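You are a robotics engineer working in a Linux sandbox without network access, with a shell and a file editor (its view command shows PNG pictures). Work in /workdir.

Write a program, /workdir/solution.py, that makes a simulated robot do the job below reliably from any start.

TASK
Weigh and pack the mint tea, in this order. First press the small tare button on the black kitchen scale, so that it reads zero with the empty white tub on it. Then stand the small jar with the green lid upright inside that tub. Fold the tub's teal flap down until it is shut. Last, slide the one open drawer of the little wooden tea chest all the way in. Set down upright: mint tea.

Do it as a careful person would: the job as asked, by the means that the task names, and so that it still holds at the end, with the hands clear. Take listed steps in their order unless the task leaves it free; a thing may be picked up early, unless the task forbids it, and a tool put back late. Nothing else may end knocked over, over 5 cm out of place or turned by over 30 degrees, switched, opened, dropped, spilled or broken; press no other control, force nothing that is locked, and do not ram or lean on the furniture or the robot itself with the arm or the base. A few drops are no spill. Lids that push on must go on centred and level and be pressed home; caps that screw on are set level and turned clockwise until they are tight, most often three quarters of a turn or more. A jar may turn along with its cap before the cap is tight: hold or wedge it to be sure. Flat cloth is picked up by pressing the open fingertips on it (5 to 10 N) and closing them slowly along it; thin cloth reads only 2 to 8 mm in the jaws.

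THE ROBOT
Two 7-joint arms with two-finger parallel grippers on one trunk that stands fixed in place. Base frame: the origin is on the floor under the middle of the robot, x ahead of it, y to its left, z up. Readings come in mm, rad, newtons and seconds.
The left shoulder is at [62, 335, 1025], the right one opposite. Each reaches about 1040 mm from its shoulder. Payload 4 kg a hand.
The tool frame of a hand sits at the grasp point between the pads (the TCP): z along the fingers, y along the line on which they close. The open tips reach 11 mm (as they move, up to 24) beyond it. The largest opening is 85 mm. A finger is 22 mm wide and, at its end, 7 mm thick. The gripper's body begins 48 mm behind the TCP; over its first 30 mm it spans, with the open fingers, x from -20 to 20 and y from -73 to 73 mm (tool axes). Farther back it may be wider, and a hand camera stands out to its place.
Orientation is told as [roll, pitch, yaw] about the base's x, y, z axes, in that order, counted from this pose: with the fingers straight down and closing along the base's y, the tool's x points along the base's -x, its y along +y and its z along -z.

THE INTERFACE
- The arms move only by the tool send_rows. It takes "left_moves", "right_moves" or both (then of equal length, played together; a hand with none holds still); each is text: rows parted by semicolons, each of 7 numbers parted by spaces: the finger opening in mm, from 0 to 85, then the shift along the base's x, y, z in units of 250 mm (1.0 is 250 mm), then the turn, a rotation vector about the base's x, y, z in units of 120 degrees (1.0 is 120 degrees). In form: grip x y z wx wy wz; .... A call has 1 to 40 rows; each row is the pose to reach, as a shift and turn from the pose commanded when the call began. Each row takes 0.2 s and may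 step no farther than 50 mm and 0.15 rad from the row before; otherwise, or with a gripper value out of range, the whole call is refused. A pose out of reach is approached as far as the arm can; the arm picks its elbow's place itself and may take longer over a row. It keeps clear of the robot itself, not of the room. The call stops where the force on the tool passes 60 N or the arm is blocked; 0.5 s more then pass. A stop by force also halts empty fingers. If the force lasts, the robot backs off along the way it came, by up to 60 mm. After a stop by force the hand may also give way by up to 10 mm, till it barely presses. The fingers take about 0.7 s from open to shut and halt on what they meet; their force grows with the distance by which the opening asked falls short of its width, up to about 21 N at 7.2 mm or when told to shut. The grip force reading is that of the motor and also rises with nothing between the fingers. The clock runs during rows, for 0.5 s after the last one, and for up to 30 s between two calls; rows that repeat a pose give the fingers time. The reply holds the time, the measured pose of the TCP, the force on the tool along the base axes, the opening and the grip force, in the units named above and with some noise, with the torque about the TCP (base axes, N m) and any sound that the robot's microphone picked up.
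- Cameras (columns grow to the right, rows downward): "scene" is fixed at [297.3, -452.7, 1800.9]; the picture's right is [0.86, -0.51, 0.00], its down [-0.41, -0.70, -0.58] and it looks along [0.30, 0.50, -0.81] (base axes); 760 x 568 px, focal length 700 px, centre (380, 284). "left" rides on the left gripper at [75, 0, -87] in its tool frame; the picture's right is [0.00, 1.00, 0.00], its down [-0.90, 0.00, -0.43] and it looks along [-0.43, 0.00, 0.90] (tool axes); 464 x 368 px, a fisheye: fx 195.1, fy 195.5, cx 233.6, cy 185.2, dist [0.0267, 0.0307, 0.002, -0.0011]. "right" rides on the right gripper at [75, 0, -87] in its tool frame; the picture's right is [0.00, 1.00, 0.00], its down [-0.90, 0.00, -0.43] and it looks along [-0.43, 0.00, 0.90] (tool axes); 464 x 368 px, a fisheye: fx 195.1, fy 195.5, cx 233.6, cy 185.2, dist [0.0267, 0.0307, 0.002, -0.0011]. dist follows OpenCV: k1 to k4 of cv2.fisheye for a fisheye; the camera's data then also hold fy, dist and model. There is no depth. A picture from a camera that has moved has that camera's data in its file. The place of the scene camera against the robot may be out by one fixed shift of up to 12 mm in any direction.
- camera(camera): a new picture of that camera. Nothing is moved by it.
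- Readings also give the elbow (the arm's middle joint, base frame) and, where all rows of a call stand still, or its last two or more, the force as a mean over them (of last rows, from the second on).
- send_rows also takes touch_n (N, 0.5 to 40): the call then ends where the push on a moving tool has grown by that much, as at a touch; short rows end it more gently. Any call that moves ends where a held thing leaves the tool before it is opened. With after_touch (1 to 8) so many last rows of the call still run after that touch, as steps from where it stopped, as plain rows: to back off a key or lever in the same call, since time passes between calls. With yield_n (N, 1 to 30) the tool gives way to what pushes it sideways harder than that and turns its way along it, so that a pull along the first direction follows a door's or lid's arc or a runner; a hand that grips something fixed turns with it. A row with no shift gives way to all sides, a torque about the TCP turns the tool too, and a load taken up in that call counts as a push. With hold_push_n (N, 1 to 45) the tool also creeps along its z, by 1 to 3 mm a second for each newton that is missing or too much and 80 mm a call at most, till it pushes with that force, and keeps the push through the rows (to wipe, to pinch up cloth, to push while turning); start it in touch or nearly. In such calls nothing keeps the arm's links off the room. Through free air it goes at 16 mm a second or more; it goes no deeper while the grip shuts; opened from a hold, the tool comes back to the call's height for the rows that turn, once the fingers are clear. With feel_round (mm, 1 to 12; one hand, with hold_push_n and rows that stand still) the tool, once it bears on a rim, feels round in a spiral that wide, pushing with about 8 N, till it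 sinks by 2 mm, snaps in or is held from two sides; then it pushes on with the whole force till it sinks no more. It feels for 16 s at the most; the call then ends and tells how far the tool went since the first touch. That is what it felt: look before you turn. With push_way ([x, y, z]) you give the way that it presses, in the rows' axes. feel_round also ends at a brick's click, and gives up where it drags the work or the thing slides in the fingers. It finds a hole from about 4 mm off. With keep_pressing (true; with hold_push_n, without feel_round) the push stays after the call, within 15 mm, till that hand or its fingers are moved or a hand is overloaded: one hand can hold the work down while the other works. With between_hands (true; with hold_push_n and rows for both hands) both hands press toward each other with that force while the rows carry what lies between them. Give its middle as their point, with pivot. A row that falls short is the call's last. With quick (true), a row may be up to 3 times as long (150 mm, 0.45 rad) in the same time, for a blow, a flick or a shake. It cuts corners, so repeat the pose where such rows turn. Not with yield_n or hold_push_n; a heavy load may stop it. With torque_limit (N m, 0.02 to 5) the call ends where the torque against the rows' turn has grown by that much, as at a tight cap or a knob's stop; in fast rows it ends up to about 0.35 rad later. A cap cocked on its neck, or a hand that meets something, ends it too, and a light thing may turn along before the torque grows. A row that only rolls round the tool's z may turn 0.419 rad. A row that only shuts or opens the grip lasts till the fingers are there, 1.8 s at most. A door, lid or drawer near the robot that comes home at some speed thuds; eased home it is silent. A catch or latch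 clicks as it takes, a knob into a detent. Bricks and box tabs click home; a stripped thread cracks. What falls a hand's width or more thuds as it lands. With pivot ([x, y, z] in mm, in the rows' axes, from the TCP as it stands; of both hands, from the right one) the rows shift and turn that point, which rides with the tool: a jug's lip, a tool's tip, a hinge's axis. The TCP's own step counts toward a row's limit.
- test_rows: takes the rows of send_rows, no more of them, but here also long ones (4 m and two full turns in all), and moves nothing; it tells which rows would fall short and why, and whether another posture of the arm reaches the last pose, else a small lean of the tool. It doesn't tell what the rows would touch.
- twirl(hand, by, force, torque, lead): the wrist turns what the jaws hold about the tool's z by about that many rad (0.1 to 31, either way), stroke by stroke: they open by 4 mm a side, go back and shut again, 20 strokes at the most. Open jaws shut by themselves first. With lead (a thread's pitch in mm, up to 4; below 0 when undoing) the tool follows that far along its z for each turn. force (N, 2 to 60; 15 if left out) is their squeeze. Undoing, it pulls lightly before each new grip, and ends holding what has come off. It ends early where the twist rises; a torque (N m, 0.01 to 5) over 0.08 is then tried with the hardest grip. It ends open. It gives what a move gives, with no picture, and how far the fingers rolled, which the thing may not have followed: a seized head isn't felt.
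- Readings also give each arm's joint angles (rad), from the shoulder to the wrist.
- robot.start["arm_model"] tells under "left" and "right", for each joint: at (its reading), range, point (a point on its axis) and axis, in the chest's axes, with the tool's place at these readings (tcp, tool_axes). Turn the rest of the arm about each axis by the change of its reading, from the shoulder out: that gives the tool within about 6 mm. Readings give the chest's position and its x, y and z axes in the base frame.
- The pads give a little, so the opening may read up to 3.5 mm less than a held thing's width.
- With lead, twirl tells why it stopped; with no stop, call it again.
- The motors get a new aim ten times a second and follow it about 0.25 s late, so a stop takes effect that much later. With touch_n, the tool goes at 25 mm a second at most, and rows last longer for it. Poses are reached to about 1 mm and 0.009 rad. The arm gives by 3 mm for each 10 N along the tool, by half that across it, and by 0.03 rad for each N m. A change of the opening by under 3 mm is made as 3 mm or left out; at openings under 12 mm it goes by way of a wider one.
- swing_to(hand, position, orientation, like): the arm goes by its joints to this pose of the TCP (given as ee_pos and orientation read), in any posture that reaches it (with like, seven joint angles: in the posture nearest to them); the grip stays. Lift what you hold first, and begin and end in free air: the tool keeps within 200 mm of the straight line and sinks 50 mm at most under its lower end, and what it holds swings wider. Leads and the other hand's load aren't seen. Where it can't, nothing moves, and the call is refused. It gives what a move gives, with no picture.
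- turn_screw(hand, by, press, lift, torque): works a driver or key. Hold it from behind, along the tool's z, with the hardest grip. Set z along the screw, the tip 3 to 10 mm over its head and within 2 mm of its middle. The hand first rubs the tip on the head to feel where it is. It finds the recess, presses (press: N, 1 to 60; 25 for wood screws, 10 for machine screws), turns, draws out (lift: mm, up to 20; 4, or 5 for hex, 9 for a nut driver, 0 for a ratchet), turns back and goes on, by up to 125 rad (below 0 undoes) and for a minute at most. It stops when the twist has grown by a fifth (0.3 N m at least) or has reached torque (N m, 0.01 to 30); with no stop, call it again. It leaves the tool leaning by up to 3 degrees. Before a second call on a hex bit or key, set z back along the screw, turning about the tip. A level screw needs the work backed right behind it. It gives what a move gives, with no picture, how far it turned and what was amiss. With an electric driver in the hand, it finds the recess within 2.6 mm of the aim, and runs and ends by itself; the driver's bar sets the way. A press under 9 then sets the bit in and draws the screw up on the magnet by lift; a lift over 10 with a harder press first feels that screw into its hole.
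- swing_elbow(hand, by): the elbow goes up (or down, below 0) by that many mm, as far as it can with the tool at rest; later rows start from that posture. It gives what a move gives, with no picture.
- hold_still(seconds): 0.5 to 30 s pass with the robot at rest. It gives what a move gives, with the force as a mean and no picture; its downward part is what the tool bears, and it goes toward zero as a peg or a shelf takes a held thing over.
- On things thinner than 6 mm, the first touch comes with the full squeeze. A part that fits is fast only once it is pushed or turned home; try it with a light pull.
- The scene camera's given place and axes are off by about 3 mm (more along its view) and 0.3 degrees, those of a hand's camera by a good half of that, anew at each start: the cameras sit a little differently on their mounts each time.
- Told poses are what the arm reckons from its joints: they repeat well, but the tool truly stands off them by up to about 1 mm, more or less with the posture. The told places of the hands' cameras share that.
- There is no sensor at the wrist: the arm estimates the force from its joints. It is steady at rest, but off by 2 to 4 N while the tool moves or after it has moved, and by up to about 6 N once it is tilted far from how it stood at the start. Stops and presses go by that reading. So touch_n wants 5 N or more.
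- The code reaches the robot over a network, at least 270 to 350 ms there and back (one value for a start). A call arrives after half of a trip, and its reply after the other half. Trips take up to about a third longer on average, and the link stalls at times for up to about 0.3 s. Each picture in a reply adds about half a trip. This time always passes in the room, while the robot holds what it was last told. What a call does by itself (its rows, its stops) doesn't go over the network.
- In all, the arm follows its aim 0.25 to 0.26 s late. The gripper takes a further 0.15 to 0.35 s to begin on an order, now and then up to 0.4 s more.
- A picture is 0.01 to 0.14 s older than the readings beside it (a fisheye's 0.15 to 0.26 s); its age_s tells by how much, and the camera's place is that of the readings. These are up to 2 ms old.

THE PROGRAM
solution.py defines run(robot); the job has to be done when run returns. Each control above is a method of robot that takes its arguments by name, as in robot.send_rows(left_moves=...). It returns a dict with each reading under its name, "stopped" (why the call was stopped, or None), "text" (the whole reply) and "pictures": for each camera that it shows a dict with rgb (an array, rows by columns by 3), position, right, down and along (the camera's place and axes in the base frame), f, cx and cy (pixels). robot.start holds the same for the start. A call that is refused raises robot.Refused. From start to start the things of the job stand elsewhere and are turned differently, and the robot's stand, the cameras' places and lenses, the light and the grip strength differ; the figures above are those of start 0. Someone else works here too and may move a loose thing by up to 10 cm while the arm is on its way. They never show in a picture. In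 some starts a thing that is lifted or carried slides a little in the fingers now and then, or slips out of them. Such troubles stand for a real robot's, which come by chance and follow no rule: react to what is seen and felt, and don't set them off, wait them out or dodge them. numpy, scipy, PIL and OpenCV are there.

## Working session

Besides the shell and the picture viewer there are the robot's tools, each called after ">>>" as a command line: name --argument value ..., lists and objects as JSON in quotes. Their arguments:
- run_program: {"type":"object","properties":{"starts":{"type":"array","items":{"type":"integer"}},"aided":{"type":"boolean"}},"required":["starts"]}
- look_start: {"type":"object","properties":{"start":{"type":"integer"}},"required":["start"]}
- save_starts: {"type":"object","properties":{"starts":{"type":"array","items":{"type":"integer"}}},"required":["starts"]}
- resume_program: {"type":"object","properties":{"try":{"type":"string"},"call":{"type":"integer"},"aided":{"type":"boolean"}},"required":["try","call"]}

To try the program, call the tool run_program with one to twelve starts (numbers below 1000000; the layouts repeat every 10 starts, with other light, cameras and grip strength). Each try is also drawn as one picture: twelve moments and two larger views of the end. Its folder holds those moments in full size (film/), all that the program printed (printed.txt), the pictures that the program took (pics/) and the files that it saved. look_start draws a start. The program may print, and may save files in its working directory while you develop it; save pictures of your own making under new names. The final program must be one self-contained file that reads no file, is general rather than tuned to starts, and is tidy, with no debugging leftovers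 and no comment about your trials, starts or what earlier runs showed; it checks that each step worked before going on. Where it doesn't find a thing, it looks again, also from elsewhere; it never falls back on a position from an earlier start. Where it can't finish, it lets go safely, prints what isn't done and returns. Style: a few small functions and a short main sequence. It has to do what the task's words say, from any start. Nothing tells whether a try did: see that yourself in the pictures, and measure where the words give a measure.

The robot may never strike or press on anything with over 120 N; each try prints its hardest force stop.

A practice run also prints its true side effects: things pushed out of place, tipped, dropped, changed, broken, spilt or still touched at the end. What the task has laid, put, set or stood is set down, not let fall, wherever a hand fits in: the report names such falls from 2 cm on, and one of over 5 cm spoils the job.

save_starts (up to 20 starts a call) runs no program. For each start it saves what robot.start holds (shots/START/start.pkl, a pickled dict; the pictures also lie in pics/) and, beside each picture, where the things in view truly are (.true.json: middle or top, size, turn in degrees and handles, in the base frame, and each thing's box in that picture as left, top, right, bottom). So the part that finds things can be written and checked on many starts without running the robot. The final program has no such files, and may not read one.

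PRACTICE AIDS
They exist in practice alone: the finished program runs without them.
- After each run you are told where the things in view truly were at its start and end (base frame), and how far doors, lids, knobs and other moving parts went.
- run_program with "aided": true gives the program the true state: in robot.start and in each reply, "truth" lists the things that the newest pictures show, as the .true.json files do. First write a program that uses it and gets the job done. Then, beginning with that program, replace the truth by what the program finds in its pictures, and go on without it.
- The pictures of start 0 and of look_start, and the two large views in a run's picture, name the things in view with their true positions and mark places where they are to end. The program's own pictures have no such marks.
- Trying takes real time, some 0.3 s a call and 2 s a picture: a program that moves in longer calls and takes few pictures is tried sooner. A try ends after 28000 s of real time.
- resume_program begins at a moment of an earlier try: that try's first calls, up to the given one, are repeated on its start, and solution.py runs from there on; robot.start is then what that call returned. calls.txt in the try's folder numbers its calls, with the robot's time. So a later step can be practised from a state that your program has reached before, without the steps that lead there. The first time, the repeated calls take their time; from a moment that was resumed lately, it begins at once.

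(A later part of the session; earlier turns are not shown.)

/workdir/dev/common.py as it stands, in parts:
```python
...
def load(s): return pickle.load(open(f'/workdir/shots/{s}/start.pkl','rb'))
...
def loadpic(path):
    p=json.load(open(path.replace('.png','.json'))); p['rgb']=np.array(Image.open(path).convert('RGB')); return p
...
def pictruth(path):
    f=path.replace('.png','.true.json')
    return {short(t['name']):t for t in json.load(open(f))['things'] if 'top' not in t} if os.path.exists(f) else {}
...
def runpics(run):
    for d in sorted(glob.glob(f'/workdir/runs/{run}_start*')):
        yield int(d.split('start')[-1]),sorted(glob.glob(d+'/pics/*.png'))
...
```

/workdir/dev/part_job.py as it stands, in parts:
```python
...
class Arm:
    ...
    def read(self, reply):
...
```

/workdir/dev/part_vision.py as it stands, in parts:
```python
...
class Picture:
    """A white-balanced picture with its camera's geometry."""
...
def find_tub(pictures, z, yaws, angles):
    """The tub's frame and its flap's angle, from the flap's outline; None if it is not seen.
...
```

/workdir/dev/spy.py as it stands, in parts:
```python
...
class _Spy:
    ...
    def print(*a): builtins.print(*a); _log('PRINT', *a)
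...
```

```bash
cd /workdir/dev && cat part_job.py
```

```text
# ---------------------------------------------------------------- the arms


class Pose(namedtuple("Pose", "at heading tilt")):
    """A hand's pose: its fingers lean from straight down by tilt, toward heading."""

    @property
    def rotation(self):
        return turn("xyz", [180, -self.tilt, self.heading])

    def moved(self, by):
        return self._replace(at=self.at + by)

    def level(self, z):
        return self.moved((z - self.at[2]) * UP)

    def with_tip(self, tip):
        """The pose that has this point of the tool where this pose has its TCP."""
        return self.moved(-self.rotation.apply(tip))


class Arm:
    def __init__(self, robot, side):
        self.robot, self.side, self.sign = robot, side, 1 if side == "left" else -1
        self.shoulder = np.add(robot.start["arm_model"][side]["point"][1], robot.start["chest position"])
        self.grip = WIDE
        self.clicked = False
        # Headings run on without wrapping, from how the wrist is wound, so that no turn meets its stop.
        at, wound = np.array(robot.start[f"{side}_ee_pos"]), np.degrees(robot.start[f"{side}_joint angles"][6])
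        self.pose = Pose(at, bearing(at - self.shoulder) - self.sign * wound, 0)
        self.read(robot.start)

    def read(self, reply):
        self.rotation = Rotation.from_euler("xyz", reply[f"{self.side}_orientation"]) * turn("y", 180)
        self.gap = reply[f"{self.side}_finger_gap"]
        self.force = np.array(reply[f"{self.side}_wrist_force"])
        self.clicked |= "click" in reply["text"]
        _, pitch, yaw = self.rotation.as_euler("xyz", degrees=True)
        heading = self.pose.heading + wrap(yaw - self.pose.heading)
        self.pose = Pose(np.array(reply[f"{self.side}_ee_pos"]), heading, -pitch)

    def wrist(self, pose):
        return pose.at - pose.rotation.apply([0, 0, WRIST]) - self.shoulder

    def reaches(self, pose):
        return np.linalg.norm(self.wrist(pose)) <= REACH

    def within_reach(self, pose):
        """The pose, drawn level toward the shoulder as far as is needed."""
        wrist = self.wrist(pose)
        allowed = np.sqrt(max(REACH**2 - wrist[2]**2, 0))
        return pose.moved(wrist * [1, 1, 0] * min(allowed / np.linalg.norm(wrist[:2]) - 1, 0))

    def way(self, poses, step):
        """Poses at most a step apart, from the first of these through the others."""
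        way = []
        for a, b in zip(poses, poses[1:]):
            turned = abs(b.heading - a.heading) + abs(b.tilt - a.tilt)
            count = int(np.ceil(max(1, np.linalg.norm(b.at - a.at) / step, turned / 4.2)))
            way += [Pose(*(p + (q - p) * (k + 1) / count for p, q in zip(a, b))) for k in range(count)]
        return [self.within_reach(pose) for pose in way]

    def send(self, *poses, step, grip=None, **options):
        """Move through the poses in rows of this length; tells whether the arm was stopped short."""
        self.grip = self.grip if grip is None else grip
        way = self.way([self.pose, *poses], step)
        for part in (way[first:first + 40] for first in range(0, len(way), 40)):
            rows = [[self.grip, *(pose.at - self.pose.at) / 250,
                     *(pose.rotation * self.rotation.inv()).as_rotvec(degrees=True) / 120] for pose in part]
            text = "; ".join(" ".join(f"{value:.5f}" for value in row) for row in rows)
            reply = self.robot.send_rows(**{f"{self.side}_moves": text}, **options)
            self.read(reply)
            if reply["stopped"] or apart(self.pose.at, part[-1].at) > 20:
                return True
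        return False

    def move(self, *poses, step=30, grip=None):
        """Move through free air."""
        if self.send(*poses, step=step, grip=grip):
            raise Failed(f"the {self.side} arm was stopped on its way")

    def feel(self, pose, force=6, step=2):
        """Move slowly till the hand touches something; tells whether it did."""
        return self.send(pose, step=step, touch_n=force)

    def press(self, pose, most):
        """Press down near a pose, harder and harder till there is a click; tells whether there was one."""
        self.clicked = False
        if self.feel(pose.moved(-20 * UP)):
            for _ in range(25):
                if self.clicked or self.force[2] > most:
                    break
                self.send(self.pose.moved(-2 * UP), step=1)
        return self.clicked

        self.send(self.pose, step=1, grip=opening)

    def wait(self, seconds):
        self.read(self.robot.hold_still(seconds=seconds))

    def look(self):
        return photo(self.robot, self.side)


# ---------------------------------------------------------------- keeping clear


@lru_cache
def hand_points(gap):
    """Points all over the hand at this opening, in the tool's frame."""
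    tip, pad = np.sqrt(57.5**2 - (gap / 2 - 5.5)**2) - 33, gap / 2
    finger = [((-11, 11), (pad, pad + 7), (tip - 22, tip)),
              ((-11, 11), (pad, pad + 13), (tip - 38, tip - 22)),
              ((-19.5, 19.5), (pad + 2, pad + 14), (tip - 51, tip - 39)),
              ((-13.5, 13.5), (pad + 14, pad + 31), (tip - 57, tip - 43))]
    other_finger = [(x, np.negative(y), z) for x, y, z in finger]
    body = [((-20, 20), (-68, 68), (-90, -48)), ((-42, 42), (-42, 42), (-200, -80)),
            ((-66, -40), (-26, 26), (-127, -83))]
    cameras = [((55, 100), (-22, 22), (-120, -78)), ((40, 88), (-46, 46), (-180, -135))]
    return np.array([point for box in finger + other_finger + body + cameras
                     for point in product(*(np.linspace(a, b, min(6, 2 + int(abs(b - a) / 7))) for a, b in box))])


def clearance(points, boxes):
    """The least distance of the points from the boxes (frame, low corner, high corner); below 0 inside."""
    least = np.inf
    for frame, low, high in boxes:
        local = frame.local(points)
        outside = np.maximum(low - local, local - high)
        least = min(least, np.min(np.linalg.norm(np.maximum(outside, 0), axis=1) + np.minimum(outside.max(1), 0)))
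    return least


def tub_boxes(tub, flap_open=True):
    walls = [((-55, -42.5, 0), (-52, 42.5, 60)), ((52, -42.5, 0), (55, 42.5, 60)),
             ((-55, -42.5, 0), (55, -39.5, 60)), ((-55, 39.5, 0), (55, 42.5, 60))]
    flap = [((-56, 43, 60), (56, 55, 95)), ((-56, 51, 90), (56, 65, 130)), ((-56, 60, 125), (56, 73, 160))]
    return [(tub, *box) for box in (walls + flap if flap_open else [((-56, -55, 0), (56, 45, 65))])]


def chest_boxes(chest, knobs):
    boxes = [((-10, -158, 0), (190, 158, 185))]
    for colour, out in knobs.items():
        y, z = KNOBS[colour]
        if out > 10:
            boxes += [((-out - 9, y - 9, 0), (0, y + 9, z + 9)), ((-out + 10, y - 49, 0), (0, y + 49, z + 50))]
    return [(chest, *box) for box in boxes]


def clutter_boxes(picture, worktop):
    """Room for the coloured jars and cups that stand about."""
    return [(Frame(blob.middle, 0), (-28, -28, -60), (28, 28, 35)) for colour in ("orange", "purple", "yellow")
            for blob in picture.blobs(colour, worktop + 60, 35, 110) if apart(blob.middle, picture.eye) < 300]


def swept(way, gap):
    """The points that the hand passes on a way, and those that a jar in it passes."""
    ring = turn("z", np.arange(0, 360, 20)).apply([JAR_WIDTH / 2, 0, 0])
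    jar = np.vstack([ring - depth * UP for depth in (15, 35, JAR_HEIGHT + 2)])
    return (np.vstack([pose.at + pose.rotation.apply(hand_points(gap)) for pose in way]),
            np.vstack([pose.at + jar for pose in way]))


def plan_hold(arm, points, tilt, gap, boxes, enough):
    """The best pose at this tilt to take or leave the jar at one of the points, as (score, clearance, pose)."""
    plans = [(-np.inf, -np.inf, None)]
    for (rank, at), heading in product(enumerate(points), range(-120, 121, 10)):
        pose = Pose(at, heading, tilt)
        if arm.reaches(pose.moved(25 * UP)):
            hand, _ = swept([pose] + arm.way([pose, pose.moved(100 * UP)], 20), gap)
            room = clearance(hand, boxes)
            plans.append((20 * min(room / enough, 1) - abs(heading) / 30 - 2 * rank, room, pose))
    return max(plans, key=lambda plan: plan[0])


def plan_carry(arm, take, leave, tub, boxes):
    """Poses that bring the jar from over one pose to over another: as low as can be, round the flap or over it."""
    round_flap = tub.world([[-90, 145, 0], [-140, 85, 0], [-125, 0, 0]])
    lowest = tub.origin[2] + 135
    plans = []
    for rise, count in product((0, 30, 60, 90, 120), range(4)):
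        bends = [take._replace(at=point) for point in round_flap[3 - count:]]
        poses = [pose.level(lowest + rise) for pose in (take, *bends, leave)]
        way = [pose for pose in arm.way([take, *poses, leave], 15) if pose.at[2] > lowest - 1]
        room = clearance(np.vstack(swept(way, JAR_WIDTH)), boxes)
        plans.append((min(room, 13) - rise / 25 - count / 4, poses))
    return max(plans, key=lambda plan: plan[0])[1]


def plan_transfer(arms, lid, goals, boxes):
    """The arm and the poses to take the jar with its lid at one point and leave it at a goal, or None.

    Both poses have the same tilt, so that the jar stays upright. A deep, upright grip is preferred.
    """
    plans = []
    for arm, tilt, depth in product(arms, range(20, 50, 5), (-2, 3)):
        take, take_room, take_pose = plan_hold(arm, [lid - depth * UP], tilt, READY, boxes, 18)
        if take_room > 4:
            leave, leave_room, leave_pose = plan_hold(arm, goals - depth * UP, tilt, LOOSE, boxes, 7)
            if leave_room > -1:
                plans.append((take + leave + depth / 2 - tilt / 8, arm, take_pose, leave_pose))
    return max(plans, key=lambda plan: plan[0])[1:] if plans else None


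def plan_push(arms, points, headings, tilts, boxes):
    """The arm, heading and tilt with which shut fingertips best reach all these points."""
    hand = hand_points(0)
    hand = hand[hand[:, 2] < -20]
    plans = []
    for arm, (rank, heading), tilt in product(arms, enumerate(headings), tilts):
        poses = [Pose(point, wrap(heading), tilt).with_tip(FINGERTIP) for point in points]
        if all(arm.reaches(pose.moved(10 * UP)) for pose in poses) and abs(poses[0].heading) <= 120:
            room = min(clearance(pose.at + pose.rotation.apply(hand), boxes) for pose in poses)
            far = apart(points[0], arm.shoulder)
            plans.append((min(room, 20) - tilt / 5 - rank / 2 - far / 200, arm, poses[0].heading, tilt))
    if not plans:
        raise Failed("it is out of reach")
    return max(plans, key=lambda plan: plan[0])[1:]


# ---------------------------------------------------------------- the job


class Job:
    """The two arms, where the things were last seen, and the steps. Each step may be tried anew."""

    def __init__(self, robot):
        self.robot = robot
        self.arms = self.left, self.right = Arm(robot, "left"), Arm(robot, "right")
        self.high = max(arm.pose.at[2] for arm in self.arms)
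        self.tub = self.flap = self.display = self.chest = self.knobs = self.jar = self.taken_at = None

    @property
    def worktop(self):
        return self.tub.origin[2] - SCALE_HEIGHT

    def boxes(self):
        scale = (self.display, (-85, -24, -SCALE_HEIGHT), (85, 196, 0))
        return tub_boxes(self.tub) + chest_boxes(self.chest, self.knobs) + [scale]

    def in_tub(self, point):
        return np.all(abs(self.tub.local(point)[:2]) < [50, 38])

    def tub_goals(self):
        """Where the lid's top may end: in the tub's middle, or a little toward the hinge."""
        return self.tub.world([[0, y, TUB_FLOOR + JAR_HEIGHT] for y in (0, 6)])

    def standing_at(self, point):
        """Where the lid's top is when the jar stands at this spot: in the tub, on the scale or on the worktop."""
        on_scale = np.all(abs(self.display.local(point)[:2] - [0, 86]) < [85, 110])
        base = SCALE_HEIGHT + TUB_FLOOR if self.in_tub(point) else SCALE_HEIGHT if on_scale else 0
        return np.array([*point[:2], self.worktop + base + JAR_HEIGHT])

    # Getting about and looking

    def rest(self, arm):
        pose = Pose(np.array([380, 520 if arm is self.left else -350, self.high]), 0, 25)
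        if np.linalg.norm(arm.pose.at - pose.at) > 20:
            arm.move(arm.pose.level(self.high), pose)

    def travel(self, arm, pose, grip=None):
        """Go up, over everything and down to a pose, with the other arm out of the way."""
        self.rest(self.right if arm is self.left else self.left)
        arm.move(arm.pose.level(self.high), pose.level(self.high), pose, grip=grip)

    def look_down(self, at):
        """A picture from above a point, or from as near as an arm gets."""
        arm = self.right if apart(at, self.right.shoulder) < 880 else self.left
        self.travel(arm, Pose(at, bearing(at - arm.shoulder) / 2, 32).level(self.high))
        if arm.gap < WIDE - 5:
            arm.set_grip(WIDE)
        return arm.look()

    def overviews(self):
        """Sets of pictures of the whole worktop, each set from other places."""
        for left_y, right_y, heading in ((400, -150, 20), (170, -380, 15), (560, 80, 5)):
            places = [(self.left, left_y), (self.right, right_y)]
            for arm, y in sorted(places, key=lambda place: -place[0].sign * place[1]):
                arm.move(arm.pose.level(self.high), Pose(np.array([440, y, self.high]), -arm.sign * heading, 42))
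            yield [self.right.look(), self.left.look(), photo(self.robot, "scene")]

    def tub_views(self):
        """Pictures from above, each from another place, in which the tub is found anew."""
        for offset in TUB_VIEWS:
            picture = self.look_down(self.tub.origin + offset)
            found = find_tub([picture], self.tub.origin[2], [self.tub.yaw], (FLAP_OPEN, 50, 0))
            if found:
                self.tub, self.flap = found
                self.display = find_display(picture, self.tub) or self.display
                yield picture
        raise Failed("the tub on the scale is not to be seen")

    def green_spots(self, pictures):
        """Green patches of the jar's size, nearest to the work first."""
        work = (self.tub.origin + self.chest.origin) / 2 if self.jar is None else self.jar
        spots = [blob.middle for picture in pictures for blob in picture.blobs("green", self.worktop + 45, 32, 80)]
        return sorted((spot for spot in spots if apart(spot, work) < 550), key=lambda spot: apart(spot, work))

    def jar_spots(self):
        """Places to look for the jar: where it was, then wherever something green shows."""
        if self.jar is not None:
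            yield self.jar
        for pictures in self.overviews():
            spots = self.green_spots(pictures)
            yield from [spot for k, spot in enumerate(spots) if all(apart(spot, s) > 70 for s in spots[:k])][:2]

    def see_jar(self):
        """Find the standing jar from above; gives the boxes of what stands round it."""
        for spot in self.jar_spots():
            picture = self.look_down(spot)
            lid = find_lid(picture, self.standing_at(spot), 160)
            if lid is not None:
                self.jar = self.standing_at(lid)
                self.note_chest([picture])
                return self.boxes() + clutter_boxes(picture, self.worktop)
        raise Failed("no upright jar is to be seen")

    def note_chest(self, pictures):
        """Take the chest's place from pictures that show its open drawer or all its knobs; tells whether they do."""
        found = find_chest(pictures, self.worktop)
        if found and (len(found[1]) == len(KNOBS) or max(found[1].values()) > 2 * DRAWER_SHUT):
            self.chest, self.knobs = found
            return True
        return False

    def see_chest(self):
        """Find the chest anew from close by; gives the colour of the knob that stands out most."""
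        for side, heading in ((20, -15), (100, -30), (-60, 0)):
            self.travel(self.left, Pose(self.chest.world([-200, side, 140]), self.chest.yaw + heading, 52), grip=WIDE)
            if self.note_chest([self.left.look()]):
                return max(self.knobs, key=self.knobs.get)
        raise Failed("the chest's knobs are not to be seen")

    # Handling the jar

    def take_jar(self, arm, pose):
        """Grip the jar, looking again on the way down in case it has been moved."""
        self.travel(arm, pose.moved(70 * UP), grip=READY)
        lid = find_lid(arm.look(), self.jar, 15)
        if lid is None:
            raise Failed("the jar is not where it was")
        pose = pose._replace(at=np.array([*lid[:2], pose.at[2]]))
        arm.move(pose.moved(35 * UP), step=12)
        if arm.feel(pose, force=8, step=5) or find_lid(arm.look(), self.standing_at(lid), 8) is None:
            raise Failed("the jar is not between the fingers")
        self.taken_at = arm, pose
        arm.set_grip(0)
        self.check_hold(arm)

    def check_hold(self, arm):
        if arm.gap < JAR_WIDTH - 4:
            arm.wait(1)
        if arm.gap < 2 * LID_RADIUS - 6:
            self.jar, self.taken_at = arm.pose.at, None
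            raise Failed("the jar is not in the fingers")

    def carry(self, arm, *poses):
        stopped = arm.send(*poses, step=20)
        self.check_hold(arm)
        if stopped:
            raise Failed("the arm was stopped with the jar in hand")

    def lower_jar(self, arm, pose):
        """Feel the jar down to a pose; tells whether it came to stand at about that height."""
        touched = arm.feel(pose.moved(25 * UP), step=5) or arm.feel(pose.moved(-12 * UP))
        self.check_hold(arm)
        return touched and arm.pose.at[2] < pose.at[2] + 25

    def let_go(self, arm):
        self.jar, self.taken_at = arm.pose.at, None
        arm.set_grip(LOOSE)
        arm.move(arm.pose.moved(60 * UP), step=12)

    def stand_jar(self, arm, pose):
        """Carry the held jar to a pose on the worktop and leave it standing there."""
        self.carry(arm, *plan_carry(arm, arm.pose, pose, self.tub, self.boxes()), pose.moved(40 * UP))
        self.lower_jar(arm, pose)
        self.let_go(arm)

    def put_back(self):
        """Stand a jar that is still in the hand where it was taken from."""
        if self.taken_at:
            self.stand_jar(*self.taken_at)

    def bring_nearer(self, boxes):
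        """Stand the jar on a free spot between the things, from where a hand can get it into the tub."""
        corner = self.display.origin
        spots = [self.standing_at(corner + a * (self.jar - corner) + b * (self.chest.origin - corner))
                 for a, b in product(np.arange(0.1, 0.9, 0.1), repeat=2) if a + b < 1]
        spots.sort(key=lambda spot: apart(spot, corner) / 3 - min(clearance([spot - 40 * UP], boxes), 110))
        for spot in spots[:4]:
            plan = plan_transfer(self.arms, self.jar, spot[None], boxes)
            if plan and plan_transfer(self.arms, spot, self.tub_goals(), boxes):
                arm, take, leave = plan
                self.take_jar(arm, take)
                return self.stand_jar(arm, leave)
        raise Failed("neither hand can get at the jar")

    def into_tub(self, arm, take, leave, boxes):
        """Take the jar to the tub, aim by what the hand's camera shows there, and stand it inside."""
        way = plan_carry(arm, take, leave, self.tub, boxes)
        self.take_jar(arm, take)
        self.carry(arm, *way)
        picture = arm.look()
        found = find_tub([picture], self.tub.origin[2], [self.tub.yaw], [self.flap])
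        if not found or apart(found[0].origin, self.tub.origin) > 15:
            raise Failed("the tub is not where it was")
        lid = find_lid(picture, arm.pose.at, 25)
        aim = found[0].origin - self.tub.origin - (0 if lid is None else lid - arm.pose.at)
        leave = leave.moved(aim * [1, 1, 0])
        self.carry(arm, leave.moved(68 * UP))
        if not self.lower_jar(arm, leave):
            raise Failed("the jar did not get down to the tub's floor")
        self.let_go(arm)

    # The steps

    def survey(self):
        for pictures in self.overviews():
            found = find_tub(pictures, USUAL_WORKTOP, range(0, 360, 60), [FLAP_OPEN])
            if found:
                self.tub, self.high = found[0], found[0].origin[2] + HEADROOM
                above = self.look_down(self.tub.origin + TUB_VIEWS[0])
                found = find_tub([above, *pictures[:2]], self.tub.origin[2], [self.tub.yaw], [FLAP_OPEN])
            if found:
                self.tub, self.high = found[0], found[0].origin[2] + HEADROOM
                if self.note_chest([above, *pictures]):
                    self.jar = next(iter(self.green_spots([above, *pictures])), None)
                    return
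        raise Failed("the tub or the chest is not to be seen")

    def tare(self):
        self.display = None
        next(picture for picture in self.tub_views() if self.display)
        button = self.display.world([BUTTON_FROM_DISPLAY, 0, BUTTON_HEIGHT])
        arm, *lean = plan_push(self.arms, [button], (20, 0, 40, -20, 60), range(25, 50, 5), self.boxes())
        self.travel(arm, Pose(button + 70 * UP, *lean).with_tip(LOWER_EDGE), grip=WIDE)
        picture = arm.look()
        self.display = find_display(picture, self.tub)
        seen = self.display and find_button(picture, self.display)
        if seen is None or apart(seen, button) > 15:
            raise Failed("the tare button is not where it was")
        top = Pose(seen, *lean).with_tip(LOWER_EDGE)
        arm.move(top.moved(22 * UP), step=12, grip=0)
        if arm.press(top, most=25):  # the touch tells the heights more closely than the pictures did
            felt = (arm.pose.at[2] + BUTTON_TRAVEL - top.at[2]) * UP
            self.tub, self.chest = (Frame(origin + felt, yaw) for origin, yaw in (self.tub, self.chest))
            self.display = find_display(picture, self.tub) or self.display
        arm.move(arm.pose.moved(72 * UP))
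        for _ in range(2):
            arm.wait(1.5)
            if reads_zero(arm.look(), self.display):
                return
        raise Failed("the scale does not read zero")

    def pack_jar(self):
        for _ in range(3):
            lid = find_lid(next(self.tub_views()), self.tub_goals()[0], 45)
            if lid is not None and self.in_tub(lid):
                return
            boxes = self.see_jar()
            if self.in_tub(self.jar):
                return
            plan = plan_transfer(self.arms, self.jar, self.tub_goals(), boxes)
            if plan:
                self.into_tub(*plan, boxes)
            else:
                self.bring_nearer(boxes)
        raise Failed("the jar does not stand in the tub")

    def shut_flap(self):
        def behind(angle):
            return flap_points(self.tub, angle, [0, 84 if angle < 60 else 88, 9])

        next(self.tub_views())
        start = behind(self.flap + 3) + turn("z", self.tub.yaw).apply([0, 22 * (self.flap > 80), 0])
        start[2] = max(start[2], behind(min(self.flap + 3, 90))[2])
        sweep = [start] + [behind(angle) for angle in np.arange(min(self.flap, 100), 12, -6)]
        seat = flap_points(self.tub, 0, [0, 83, 1.5])
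        headings = [self.tub.yaw + along - side * np.cos(np.radians(along))
                    for side in (0, 15, -15, 30, -30) for along in (0, 180)]
        arm, *lean = plan_push(self.arms, [start + 30 * UP, seat], headings, (50, 55),
                               chest_boxes(self.chest, self.knobs))
        sweep = [Pose(point, *lean).with_tip(FINGERTIP) for point in sweep]
        seat = Pose(seat, *lean).with_tip(LOWER_EDGE)
        self.travel(arm, sweep[0].moved(35 * UP), grip=0)
        arm.move(*sweep, seat.moved(16 * UP), step=8)
        caught = arm.press(seat, most=42) or abs(arm.pose.at[2] - seat.at[2]) < 4
        arm.move(arm.pose.moved(60 * UP), step=15)
        next(self.tub_views())
        if self.flap > 20 or not caught:
            raise Failed("the flap has not caught")

    def push_drawer(self, colour, force):
        """Push a drawer by its knob till it is felt to stop; tells whether it is seen to be shut."""
        def knob(out):
            return self.chest.world([-out - KNOB_FACE, *KNOBS[colour]])

        out = self.knobs[colour]
        headings = self.chest.yaw + np.array([0, -15, 15, -30, 30])
        arm, *lean = plan_push(self.arms, [knob(out + 25), knob(out / 2), knob(0)], headings, (50, 55, 60),
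                               tub_boxes(self.tub, flap_open=False) + chest_boxes(self.chest, {}))
        start, near, home, back = (Pose(knob(x), *lean).with_tip(UPPER_EDGE) for x in (out + 25, 10, -8, 35))
        self.travel(arm, start, grip=0)
        arm.feel(near, force=20, step=5)
        arm.feel(home, force, step=0.8)
        arm.move(back, step=10)
        arm.move(Pose(knob(100) + 70 * UP, *lean))
        found = find_chest([arm.look()], self.worktop)
        return found and found[1].get(colour, np.inf) < DRAWER_SHUT

    def shut_drawer(self):
        for force in (6, 10, 15):
            colour = self.see_chest()
            if self.knobs[colour] < DRAWER_SHUT or self.push_drawer(colour, force):
                return
        raise Failed("the drawer still stands out")

    def withdraw(self):
        for arm in sorted(self.arms, key=lambda arm: arm.pose.at[2]):
            self.rest(arm)

    def attempt(self, step, tries):
        for _ in range(tries):
            try:
                self.put_back()
                step()
                return True
            except (Failed, self.robot.Refused) as trouble:
                print(f"{step.__name__}: {trouble}")
        return False


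def run(robot):
    job = Job(robot)
    steps = [("find the things", job.survey, 2), ("tare the scale", job.tare, 4),
             ("stand the jar in the tub", job.pack_jar, 6), ("shut the flap", job.shut_flap, 3),
             ("shut the drawer", job.shut_drawer, 2)]
    while steps and job.attempt(*steps[0][1:]):
        steps.pop(0)
    job.attempt(job.withdraw, 3)
    print("Not done: " + ", ".join(step[0] for step in steps) if steps else "All done.")
```

```bash
cd /workdir/dev && ls; cat build.sh spy.py lg.sh common.py x_flap.py; ls ../runs
```

```text
a.py
b.py
build.sh
common.py
ev.sh
lg.sh
lib1.py
main.py
main1.py
mont.py
old_job_v1.py
old_vision_v1.py
part_job.py
part_vision.py
spy.py
tr.py
vis.py
x_flap.py
cd /workdir/dev; cat part_vision.py part_job.py > main.py
case "$1" in final) cp main.py ../solution.py;; *) cat main.py spy.py $1 > ../solution.py;; esac
python -m py_compile ../solution.py; rm -rf ../__pycache__


# ======== development only: logs every call
import time as _time
_run = run
class _Spy:
    def __init__(s, robot): s._r, s.start, s.Refused, s.n, s.pics = robot, robot.start, robot.Refused, 0, 0
    def __getattr__(s, name):
        def call(**kw):
            import sys
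            f = sys._getframe(1); chain = []
            while f and f.f_code.co_name not in ('attempt', 'run'): chain.append(f.f_code.co_name); f = f.f_back
            r = (_hook(s, name, kw, chain) if '_hook' in globals() else None) or getattr(s._r, name)(**kw); s.n += 1
            side = 'left' if 'left_moves' in kw or kw.get('camera') == 'left' else 'right'
            extra = [l.replace('the force on the tool','f')[:130] for l in r['text'].split('\n') if l.startswith(('heard', 'stopped', 'row')) or 'short' in l]
            T = {t['name'].split()[-1]: t for t in r.get('truth', []) if 'top' not in t and t['name'].startswith(('mint', 'dummy'))}
            tr = ' '.join(f"{k}:{[int(x) for x in t['centre']]}{t.get('now', t.get('tilt'))}" for k, t in T.items()) if name == 'camera' else ''
            if name == 'camera':
                s.pics += 1; _log(s.n, 'PIC', s.pics, kw['camera'], '<'.join(c for c in chain if c not in ('photo', 'look', 'call')), tr); return r
            h = Rotation.from_euler('xyz', r[side + '_orientation']) * turn('y', 180); e = h.as_euler('xyz', degrees=True)
            _log(s.n, r['time'], '<'.join(c for c in chain if c not in ('send', 'call')), side[0], r[side + '_ee_pos'], f'h{e[2]:.0f} t{-e[1]:.0f}', 'F', r[side + '_wrist_force'], 'g', r[side + '_finger_gap'], extra or '', tr)
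            return r
        return call
def _log(*a): open('log.txt', 'a').write(' '.join(str(x) for x in a).replace(', ', ',') + '\n')
def run(robot):
    global print
    import builtins
    def print(*a): builtins.print(*a); _log('PRINT', *a)
    _run(_Spy(robot))
# lg.sh RUNDIRPREFIX from to
for d in /workdir/runs/$1*; do awk -v a=$2 -v b=$3 '($1+0>=a && $1+0<=b) || ($1=="PRINT" && on){print; on=1; next} {on=0}' $d/log.txt | sed "s/scale:[^]]*]0//; s/drawer:[^]]*]115.0//; s/  */ /g; s/stopped in row \([0-9]*\) ([a-z]* hand): the force on the tool change/touch\1/; s/move<travel/tr/; s/<pack_jar//; s/<<genexpr>//; s/stopped in row \([0-9]*\) ([a-z]* hand): f changed by as much[^]]*/touch\1/" | cut -c1-${4:-170}; done
import numpy as np, pickle, json, cv2
from PIL import Image
def load(s): return pickle.load(open(f'/workdir/shots/{s}/start.pkl','rb'))
def truth(s):
    out={}
    for c in ('scene','left','right'):
        for t in json.load(open(f'/workdir/shots/{s}/pics/000_{c}.true.json'))['things']:
            if 'top' in t: continue
            out.setdefault(t['name'].replace('kitchen scale tare ','').replace('kitchen ','').replace('dummy keeper ','').replace('mint tea ',''),t)
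    return out
def proj(p,P):
    P=np.atleast_2d(P)-np.array(p['position']); q=P@np.array([p['right'],p['down'],p['along']]).T
    if 'dist' in p:
        r=np.hypot(q[:,0],q[:,1]); t=np.arctan2(r,q[:,2]); k=p['dist']
        td=t*(1+k[0]*t**2+k[1]*t**4+k[2]*t**6+k[3]*t**8); s=td/np.maximum(r,1e-9)
        return np.c_[p['cx']+p['f']*s*q[:,0],p['cy']+p['fy']*s*q[:,1]]
    return np.c_[p['cx']+p['f']*q[:,0]/q[:,2],p['cy']+p['f']*q[:,1]/q[:,2]]
def rays(p,uv):
    uv=np.atleast_2d(np.array(uv,float))
    x=(uv[:,0]-p['cx'])/p['f']; y=(uv[:,1]-p['cy'])/p.get('fy',p['f'])
    if 'dist' in p:
        td=np.hypot(x,y); t=td.copy(); k=p['dist']
        for _ in range(30): t=td/(1+k[0]*t**2+k[1]*t**4+k[2]*t**6+k[3]*t**8)
        s=np.sin(t)/np.maximum(td,1e-9); d=np.c_[x*s,y*s,np.cos(t)]
    else:
        d=np.c_[x,y,np.ones(len(x))]; d/=np.linalg.norm(d,axis=1)[:,None]
    return d@np.array([p['right'],p['down'],p['along']])
def onplane(p,uv,val,ax=2):
    d=rays(p,uv); o=np.array(p['position']); return o+d*((val-o[ax])/d[:,ax])[:,None]
def ortho(p,o,u,v,w,h,res=1.0):
    """picture resampled on the plane o + a*u + b*v"""
    a,b=np.meshgrid(np.arange(0,w,res),np.arange(0,h,res))
    P=np.array(o)+a.reshape(-1,1)*np.array(u)+b.reshape(-1,1)*np.array(v)
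    uv=proj(p,P).astype(np.float32).reshape(*a.shape,2)
    return cv2.remap(p['rgb'],uv[...,0],uv[...,1],cv2.INTER_CUBIC)
def loadpic(path):
    p=json.load(open(path.replace('.png','.json'))); p['rgb']=np.array(Image.open(path).convert('RGB')); return p
def grid(ims,n):
    h=max(i.shape[0] for i in ims); w=max(i.shape[1] for i in ims)
    out=np.zeros((h*((len(ims)+n-1)//n),w*n,3),np.uint8)
    for k,i in enumerate(ims): out[(k//n)*h:(k//n)*h+i.shape[0],(k%n)*w:(k%n)*w+i.shape[1]]=i
    return out
import glob,os
def short(n): return n.replace('kitchen scale tare ','').replace('kitchen ','').replace('dummy keeper ','').replace('mint tea ','')
def pictruth(path):
    f=path.replace('.png','.true.json')
    return {short(t['name']):t for t in json.load(open(f))['things'] if 'top' not in t} if os.path.exists(f) else {}
def layout(s):
    T=truth(s%10); b=np.array(T['button']['handles'][0],float)
    return dict(button=b,tub=b+[104,55,-3],jar=np.array(T['jar']['centre'],float)+[0,0,26],knob=np.array(T['drawer']['handles'][0],float))
def runpics(run):
    for d in sorted(glob.glob(f'/workdir/runs/{run}_start*')):
        yield int(d.split('start')[-1]),sorted(glob.glob(d+'/pics/*.png'))
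def balanced(rgb):
    px=rgb.reshape(-1,3)[::7].astype(float); v=px.max(1)
    g=px[(v>np.percentile(v,55))&(v<250)&(np.ptp(px,axis=1)<.3*v)]
    return (rgb*(.7/np.median(g,0))).astype(np.float32)

def _run(robot):
    print(list(robot.start.keys()))
    robot.start.setdefault('arm_model', {'right': {'point': [0, [63, -334.5, 0]]}, 'left': {'point': [0, [63, 334.5, 0]]}})
    arm = Arm(robot, 'right'); tub = Frame(np.array([642., -132, 958]), -1)
    lean = (0, TILT)
    behind = lambda a: flap_points(tub, a, [0, 84 if a < 60 else 88, 9])
    start = behind(105) + [0, 22, 0]; start[2] = behind(90)[2]
    sweep = [Pose(p, *lean).with_tip(FINGERTIP) for p in [start] + [behind(a) for a in np.arange(100, 12, -6)]]
    seat = Pose(flap_points(tub, 0, [0, 83, 1.5]), *lean).with_tip(LOWER_EDGE)
    arm.move(sweep[0].level(1211), sweep[0].moved(35 * UP), grip=0)
    arm.move(*sweep, seat.moved(16 * UP), step=8)
    arm.feel(seat.moved(-3 * UP), force=5)
    for _ in range(25):
        if arm.clicked or arm.force[2] > 38: break
        arm.send(arm.pose.moved(-2 * UP), step=1, touch_n=20)
    arm.move(arm.pose.moved(60 * UP), step=15)
TILT = 50
002_start0
003_start0
003_start3
004_start1
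004_start2
004_start4
004_start5
004_start6
004_start7
004_start8
004_start9
005_start0
006_start10
006_start11
006_start12
007_start10
008_start10
009_start11
009_start12
009_start13
010_start13
011_start13
011_start14
011_start15
011_start16
011_start17
011_start18
011_start19
013_start15
013_start16
013_start17
014_start20
014_start21
014_start22
014_start23
014_start24
014_start25
014_start26
014_start27
014_start28
014_start29
```

```bash
cd /workdir/dev && bash lg.sh 014_start20 0 20 260; echo; bash lg.sh 014_start26 0 12 260; echo; bash lg.sh 014_start29 36 62 220
```

```text
1 2.7 move<overviews<survey l [370.3,152.5,1259.0] h-157 t6 F [2.0,-2.1,1.1] g 85.2 ['left hand out of reach,approached as far as the arm can: row 10 (row 10: joint 6 at its end (1 is at the shoulder); short by 6.0 '] 
PRINT survey: the left arm was stopped on its way
2 4.2 move<overviews<survey l [371.2,159.7,1260.8] h-154 t6 F [1.9,-1.9,1.6] g 85.2 ['left hand out of reach,approached as far as the arm can: row 3 (row 3: joint 6 at its end (1 is at the shoulder); short by 5.0 mm'] 
PRINT survey: the left arm was stopped on its way
3 13.1 move<rest<withdraw r [367.9,-318.3,1260.1] h37 t20 F [-0.1,0.4,-0.4] g 85.2 
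4 16.1 move<rest<withdraw r [380.2,-350.2,1259.4] h-0 t25 F [-1.6,1.4,-0.3] g 85.2 
5 24.9 move<rest<withdraw l [379.7,494.5,1260.1] h-11 t24 F [-0.1,-1.6,1.3] g 85.2 
6 26.4 move<rest<withdraw l [379.7,519.9,1260.1] h0 t25 F [0.2,-2.2,0.6] g 85.2 
PRINT Not done: find the things,tare the scale,stand the jar in the tub,shut the flap,shut the drawer

1 2.5 move<overviews<survey l [378.2,122.7,1256.7] h-157 t6 F [0.2,-1.1,1.0] g 85.3 ['left hand out of reach,approached as far as the arm can: row 9 (row 9: joint 6 at its end (1 is at the shoulder); short by 6.0 mm'] 
PRINT survey: the left arm was stopped on its way
2 11.3 move<overviews<survey l [435.4,379.7,1255.1] h-30 t39 F [-2.0,0.1,-2.0] g 85.3 
3 12.7 move<overviews<survey l [440.1,400.3,1255.1] h-20 t42 F [-1.7,-2.0,-0.2] g 85.3 
4 21.5 move<overviews<survey r [416.1,-159.8,1255.5] h53 t34 F [-0.7,0.8,-0.7] g 85.3 
5 24.3 move<overviews<survey r [439.6,-149.8,1254.5] h20 t42 F [1.2,-0.1,0.4] g 85.3 
6 PIC 1 right overviews<survey jar:[566,130,966]0 lid:[801,-122,1071]105.0 
7 PIC 2 left overviews<survey jar:[566,130,966]0 lid:[801,-122,1071]105.0 
8 PIC 3 scene overviews<survey jar:[566,130,966]0 lid:[801,-122,1071]105.0 
9 29.8 move<rest<travel<look_down<survey l [379.7,518.8,1212.2] h-0 t25 F [-0.8,-1.0,-0.1] g 85.3 
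10 33.5 tr<look_down<survey r [738.7,-217.3,1212.8] h5 t32 F [-0.4,-0.1,-0.2] g 85.3 
11 PIC 4 right look_down<survey jar:[566,130,966]0 lid:[801,-122,1071]105.0 tub:[801,-180,988]0
12 35.5 tr<look_down<tub_views<tare r [730.0,-219.4,1206.8] h5 t32 F [1.4,-0.3,0.1] g 85.3 
PRINT All done.

36 85.1 set_grip<let_go<into_tub r [746.6,-106.8,1016.6] h60 t25 F [-3.0,-1.0,-1.0] g 54.7 
37 86.9 move<let_go<into_tub r [746.0,-106.3,1076.0] h60 t25 F [-3.1,0.7,-1.1] g 54.7 
38 91.7 tr<look_down<tub_views r [678.6,-147.3,1206.4] h8 t32 F [-0.7,-1.2,-0.8] g 54.7 
39 93.3 set_grip<look_down<tub_views r [678.8,-147.4,1206.2] h8 t32 F [-0.7,-1.2,-0.9] g 84.7 
40 PIC 13 right look_down<tub_views jar:[746,-107,988]0 lid:[748,-49,1071]105.0 tub:[748,-107,988]0
41 95.3 tr<look_down<tub_views<shut_flap r [678.8,-147.4,1206.1] h8 t32 F [-0.8,-1.2,-0.9] g 84.7 
42 PIC 14 right look_down<tub_views<shut_flap jar:[746,-107,988]0 lid:[748,-49,1071]105.0 tub:[748,-107,988]0
43 99.7 tr<shut_flap r [728.2,-3.8,1159.8] h0 t50 F [-1.6,1.2,-0.5] g 0.0 
44 108.5 move<shut_flap r [737.8,-145.8,1060.1] h0 t50 F [-2.1,-1.3,-0.6] g 0.0 
45 111.2 feel<press<shut_flap r [737.4,-144.6,1051.3] h0 t50 F [-2.0,0.5,1.6] g 0.0 ["touch9] 
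46 112.4 press<shut_flap r [738.4,-145.4,1051.2] h0 t50 F [-1.8,0.3,3.1] g 0.0 
47 113.6 press<shut_flap r [738.4,-145.5,1051.0] h-0 t50 F [-2.4,-0.3,5.1] g 0.0 
48 114.8 press<shut_flap r [738.8,-145.6,1050.5] h-0 t50 F [-4.3,-0.1,7.3] g 0.0 
49 116.0 press<shut_flap r [738.7,-145.5,1050.2] h0 t50 F [-2.8,-1.3,8.1] g 0.0 
50 117.2 press<shut_flap r [738.6,-145.8,1050.0] h-0 t51 F [-2.1,-1.2,8.7] g 0.0 
51 118.5 press<shut_flap r [739.0,-145.5,1050.0] h0 t51 F [-2.6,-1.6,11.1] g 0.0 
52 119.7 press<shut_flap r [738.9,-145.5,1049.7] h0 t51 F [-3.0,-1.6,13.2] g 0.0 
53 120.9 press<shut_flap r [738.9,-145.6,1049.5] h-0 t51 F [-3.7,-2.1,15.2] g 0.0 
54 122.1 press<shut_flap r [740.0,-145.0,1046.9] h0 t51 F [1.9,1.8,14.0] g 0.0 ['heard: click'] 
55 123.7 move<shut_flap r [738.6,-145.7,1092.5] h0 t50 F [-1.2,-1.2,-1.3] g 0.0 
56 126.9 tr<look_down<tub_views<shut_flap r [677.5,-146.1,1206.1] h9 t32 F [-1.8,0.3,-0.9] g 0.0 
57 128.4 set_grip<look_down<tub_views<shut_flap r [677.6,-146.6,1205.9] h8 t32 F [-0.5,0.2,-2.0] g 85.1 
58 PIC 15 right look_down<tub_views<shut_flap jar:[749,-106,988]0 lid:[756,-111,1021]-0.0 tub:[756,-105,988]0
59 132.6 move<rest<travel<see_chest<shut_drawer r [379.5,-350.3,1205.5] h0 t25 F [0.7,0.0,-1.4] g 85.1 
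60 138.6 tr<see_chest<shut_drawer l [742.0,70.5,1081.4] h-15 t52 F [0.7,-1.2,-0.3] g 85.1 
61 PIC 16 left see_chest<shut_drawer jar:[749,-106,988]0 lid:[756,-111,1021]-0.0 tub:[756,-105,988]0
62 143.5 tr<push_drawer<shut_drawer l [776.0,47.5,977.2] h0 t55 F [0.5,-0.8,0.0] g 0.0 
```

```bash
cd /workdir/dev && python -c "
from common import *
for s in range(40):
    d=load(s)
    print(s,[ (np.round(d[f'{a}_ee_pos']).astype(int).tolist(), np.round(d[f'{a}_joint angles'],2).tolist()) for a in ('left','right')])
d=load(0)
print(d['arm_model'])
"
```

```text
0 [([352, 134, 1227], [0.48, 0.13, -0.13, 1.14, 0.02, 1.88, 2.53]), ([337, -168, 1227], [0.51, 0.05, -0.02, 1.23, 0.0, 1.87, 2.62])]
1 [([343, 154, 1228], [0.54, 0.08, -0.01, 1.19, 0.0, 1.87, 2.59]), ([333, -176, 1252], [0.5, 0.05, -0.01, 1.14, 0.0, 1.95, 2.63])]
2 [([301, 225, 1227], [1.22, -0.14, 0.66, 1.38, 0.09, 1.87, 2.6]), ([359, -112, 1228], [0.57, 0.17, -0.08, 1.08, 0.01, 1.88, 2.5])]
3 [([353, 129, 1227], [0.54, 0.14, -0.07, 1.13, 0.01, 1.88, 2.53]), ([346, -146, 1227], [0.51, 0.1, -0.07, 1.18, 0.01, 1.87, 2.57])]
4 [([365, 88, 1228], [0.62, 0.22, -0.07, 1.02, 0.02, 1.9, 2.46]), ([321, -196, 1227], [0.73, -0.03, 0.25, 1.3, 0.01, 1.86, 2.66])]
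5 [([353, 131, 1227], [0.5, 0.13, -0.12, 1.13, 0.02, 1.88, 2.53]), ([326, -188, 1227], [0.51, 0.0, 0.02, 1.28, 0.0, 1.87, 2.66])]
6 [([359, 112, 1227], [0.55, 0.17, -0.1, 1.08, 0.02, 1.88, 2.5]), ([317, -203, 1227], [1.88, -0.2, 1.13, 1.34, 0.19, 1.88, 2.44])]
7 [([355, 126, 1228], [0.53, 0.14, -0.09, 1.12, 0.01, 1.88, 2.52]), ([348, -141, 1227], [0.52, 0.11, -0.07, 1.16, 0.0, 1.87, 2.56])]
8 [([343, 154, 1228], [0.46, 0.08, -0.11, 1.19, 0.01, 1.87, 2.58]), ([323, -192, 1227], [0.66, -0.01, 0.18, 1.29, 0.0, 1.86, 2.66])]
9 [([353, 128, 1227], [0.36, 0.15, -0.3, 1.12, 0.05, 1.88, 2.49]), ([324, -192, 1228], [0.62, -0.01, 0.14, 1.29, 0.0, 1.87, 2.66])]
10 [([352, 132, 1227], [0.5, 0.13, -0.12, 1.14, 0.02, 1.88, 2.53]), ([313, -208, 1227], [1.7, -0.16, 1.02, 1.35, 0.15, 1.88, 2.5])]
11 [([353, 132, 1226], [0.56, 0.13, -0.04, 1.14, 0.01, 1.88, 2.54]), ([337, -166, 1227], [0.49, 0.05, -0.04, 1.23, 0.0, 1.87, 2.61])]
12 [([310, 214, 1227], [0.82, -0.08, 0.34, 1.34, 0.03, 1.87, 2.67]), ([370, -71, 1227], [0.7, 0.26, 0.0, 0.97, -0.0, 1.91, 2.45])]
13 [([352, 131, 1227], [0.49, 0.13, -0.13, 1.13, 0.02, 1.88, 2.53]), ([335, -171, 1227], [0.51, 0.04, -0.01, 1.24, 0.0, 1.87, 2.62])]
14 [([362, 103, 1227], [0.63, 0.19, -0.01, 1.06, 0.0, 1.89, 2.5]), ([311, -211, 1227], [1.61, -0.16, 0.96, 1.35, 0.13, 1.88, 2.52])]
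15 [([361, 105, 1227], [0.44, 0.2, -0.27, 1.06, 0.06, 1.89, 2.45]), ([292, -593, 1227], [-0.27, 0.13, 0.71, 1.17, -0.09, 1.88, -2.19])]
16 [([366, 86, 1227], [0.63, 0.23, -0.06, 1.01, 0.02, 1.9, 2.46]), ([286, -597, 1227], [-0.68, 0.12, 0.23, 1.16, -0.03, 1.87, -2.24])]
17 [([355, 125, 1248], [0.6, 0.16, -0.01, 1.03, 0.0, 1.95, 2.54]), ([317, -202, 1228], [1.88, -0.19, 1.14, 1.33, 0.18, 1.88, 2.45])]
18 [([342, 158, 1227], [0.54, 0.07, -0.0, 1.2, 0.0, 1.87, 2.6]), ([325, -190, 1227], [0.6, -0.01, 0.12, 1.28, 0.0, 1.86, 2.66])]
19 [([349, 142, 1227], [0.47, 0.11, -0.13, 1.16, 0.01, 1.87, 2.55]), ([331, -179, 1262], [0.52, 0.05, 0.01, 1.1, 0.0, 1.99, 2.64])]
20 [([360, 110, 1228], [0.48, 0.18, -0.2, 1.08, 0.04, 1.89, 2.47]), ([321, -196, 1260], [0.48, 0.01, 0.01, 1.16, 0.0, 1.97, 2.67])]
21 [([360, 110, 1227], [0.51, 0.18, -0.16, 1.08, 0.03, 1.89, 2.48]), ([326, -188, 1227], [0.5, 0.0, 0.02, 1.27, 0.0, 1.86, 2.66])]
22 [([313, 209, 1228], [0.91, -0.06, 0.42, 1.33, 0.03, 1.87, 2.66]), ([354, -128, 1228], [0.55, 0.14, -0.06, 1.13, 0.01, 1.88, 2.53])]
23 [([357, 120, 1227], [0.49, 0.16, -0.16, 1.1, 0.03, 1.88, 2.5]), ([330, -181, 1251], [0.51, 0.04, 0.01, 1.16, 0.0, 1.95, 2.64])]
24 [([364, 93, 1228], [0.66, 0.21, 0.0, 1.03, 0.0, 1.9, 2.48]), ([318, -202, 1227], [1.73, -0.14, 1.08, 1.33, 0.13, 1.87, 2.52])]
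25 [([367, 84, 1227], [0.61, 0.23, -0.1, 1.01, 0.02, 1.9, 2.45]), ([340, -161, 1227], [0.53, 0.06, -0.01, 1.21, 0.0, 1.87, 2.6])]
26 [([369, 75, 1255], [0.74, 0.28, 0.08, 0.84, -0.02, 2.02, 2.47]), ([320, -198, 1228], [1.92, -0.19, 1.18, 1.32, 0.18, 1.88, 2.44])]
27 [([343, 154, 1227], [0.52, 0.08, -0.03, 1.19, 0.0, 1.87, 2.59]), ([339, -162, 1227], [0.53, 0.06, -0.0, 1.22, 0.0, 1.87, 2.6])]
28 [([358, 117, 1227], [0.54, 0.16, -0.1, 1.1, 0.02, 1.88, 2.51]), ([322, -194, 1227], [0.68, -0.02, 0.2, 1.3, 0.0, 1.86, 2.66])]
29 [([359, 111, 1227], [0.55, 0.18, -0.1, 1.08, 0.02, 1.88, 2.49]), ([323, -193, 1227], [0.67, -0.02, 0.19, 1.29, 0.0, 1.87, 2.66])]
30 [([365, 90, 1227], [0.56, 0.22, -0.15, 1.02, 0.04, 1.9, 2.44]), ([338, -164, 1226], [0.53, 0.06, -0.0, 1.22, 0.0, 1.87, 2.61])]
31 [([358, 113, 1227], [0.56, 0.17, -0.08, 1.09, 0.01, 1.89, 2.5]), ([341, -158, 1227], [0.52, 0.07, -0.02, 1.21, 0.0, 1.87, 2.6])]
32 [([318, 201, 1227], [0.98, -0.05, 0.49, 1.32, 0.02, 1.87, 2.66]), ([364, -97, 1227], [0.57, 0.2, -0.11, 1.04, 0.02, 1.89, 2.47])]
33 [([367, 80, 1227], [0.59, 0.24, -0.13, 1.0, 0.03, 1.9, 2.43]), ([314, -207, 1227], [1.57, -0.13, 0.95, 1.34, 0.11, 1.87, 2.56])]
34 [([368, 81, 1228], [0.69, 0.23, 0.02, 1.0, -0.0, 1.9, 2.47]), ([287, -597, 1227], [-0.53, 0.12, 0.41, 1.16, -0.05, 1.87, -2.22])]
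35 [([361, 104, 1227], [0.59, 0.19, -0.07, 1.06, 0.01, 1.89, 2.49]), ([340, -162, 1228], [0.5, 0.06, -0.04, 1.21, 0.0, 1.87, 2.6])]
36 [([362, 103, 1227], [0.58, 0.19, -0.09, 1.06, 0.02, 1.89, 2.48]), ([313, -209, 1260], [1.71, -0.11, 1.09, 1.21, 0.11, 1.98, 2.57])]
37 [([358, 116, 1228], [0.58, 0.16, -0.05, 1.1, 0.01, 1.88, 2.51]), ([346, -147, 1227], [0.51, 0.1, -0.06, 1.18, 0.01, 1.87, 2.57])]
38 [([355, 126, 1227], [0.54, 0.14, -0.08, 1.12, 0.01, 1.88, 2.53]), ([324, -192, 1227], [0.6, -0.01, 0.13, 1.29, 0.0, 1.86, 2.66])]
39 [([344, 152, 1228], [0.56, 0.08, 0.01, 1.19, -0.0, 1.87, 2.58]), ([337, -168, 1227], [0.49, 0.05, -0.04, 1.23, 0.0, 1.86, 2.61])]
{'left': {'at': [0.48136, 0.12741, -0.13247, 1.13987, 0.01763, 1.87553, 2.53439], 'range': [[-3.05433, 3.05433], [-2.19911, 2.19911], [-3.05433, 3.05433], [0.03491, 2.53073], [-3.05433, 3.05433], [-2.04204, 2.04204], [-3.05433, 3.05433]], 'point': [[60.0, 330.0, -128.4], [62.5, 334.8, 0.0], [89.1, 328.0, 208.7], [109.2, 310.4, 417.5], [268.8, 191.7, 480.1], [351.6, 133.9, 511.8], [351.5, 133.8, 344.4]], 'axis': [[0.0, 0.0, -1.0], [0.463, 0.8864, 0.0], [0.1126, -0.0588, 0.9919], [0.575, 0.818, -0.0168], [0.7833, -0.5445, 0.2999], [0.5708, 0.8211, 0.0], [-0.0002, 0.0002, -1.0]], 'slides': [False, False, False, False, False, False, False], 'tcp': [351.5, 133.8, 202.3], 'tool_axes': [[-1.0, 0.0002, 0.0002], [0.0002, 1.0, 0.0002], [-0.0002, 0.0002, -1.0]]}, 'right': {'at': [0.50911, 0.04835, -0.01833, 1.22644, 0.00087, 1.8668, 2.61398], 'range': [[-3.05433, 3.05433], [-2.19911, 2.19911], [-3.05433, 3.05433], [0.03491, 2.53073], [-3.05433, 3.05433], [-2.04204, 2.04204], [-3.05433, 3.05433]], 'point': [[60.0, -330.0, -128.4], [62.6, -334.7, 0.0], [74.6, -335.3, 210.1], [80.3, -324.8, 420.3], [249.3, -219.0, 481.1], [336.8, -167.9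, 512.0], [336.7, -167.7, 344.5]], 'axis': [[0.0, 0.0, 1.0], [-0.4875, 0.8731, 0.0], [-0.0422, -0.0235, -0.9988], [-0.5034, 0.8641, 0.0009], [-0.8266, -0.4813, -0.2917], [-0.5032, 0.8642, 0.0001], [0.0, -0.0001, 1.0]], 'slides': [False, False, False, False, False, False, False], 'tcp': [336.7, -167.7, 202.5], 'tool_axes': [[-1.0, 0.0003, 0.0], [0.0003, 1.0, 0.0001], [0.0, 0.0001, -1.0]]}}
```

```bash
cd /workdir/dev && python -c "
from common import *
exec(open('part_vision.py').read())
for s,fs in runpics('014'):
    if s==20: continue
    out=[]
    for k,f in enumerate(fs[3:],1):
        T=pictruth(f)
        if 'tub' in T and ('right' in f or 'left' in f):
            p=Picture(loadpic(f)); t=T['tub']
            r=find_tub([p],958,[0],(105,50,0))
            if r: out.append(f\"{k}:{np.round(r[0].origin[:2]-t['centre'][:2],0)} y{r[0].yaw:.1f}/{t.get('turn')} a{r[1]:.0f}\")
    print(s,' | '.join(out))
print(T)
"; ls ../runs/014_start29 ../runs/014_start29/film
```

```text
21 
22 
23 
24 
25 
26 
27 
28 
29 
{}
../runs/014_start29:
calls.txt
film
film.png
log.txt
pics
printed.txt
solution.py

../runs/014_start29/film:
00_0s.png
01_20s.png
02_31s.png
03_43s.png
04_56s.png
05_68s.png
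06_84s.png
07_100s.png
08_115s.png
09_129s.png
10_150s.png
11_164s.png
```

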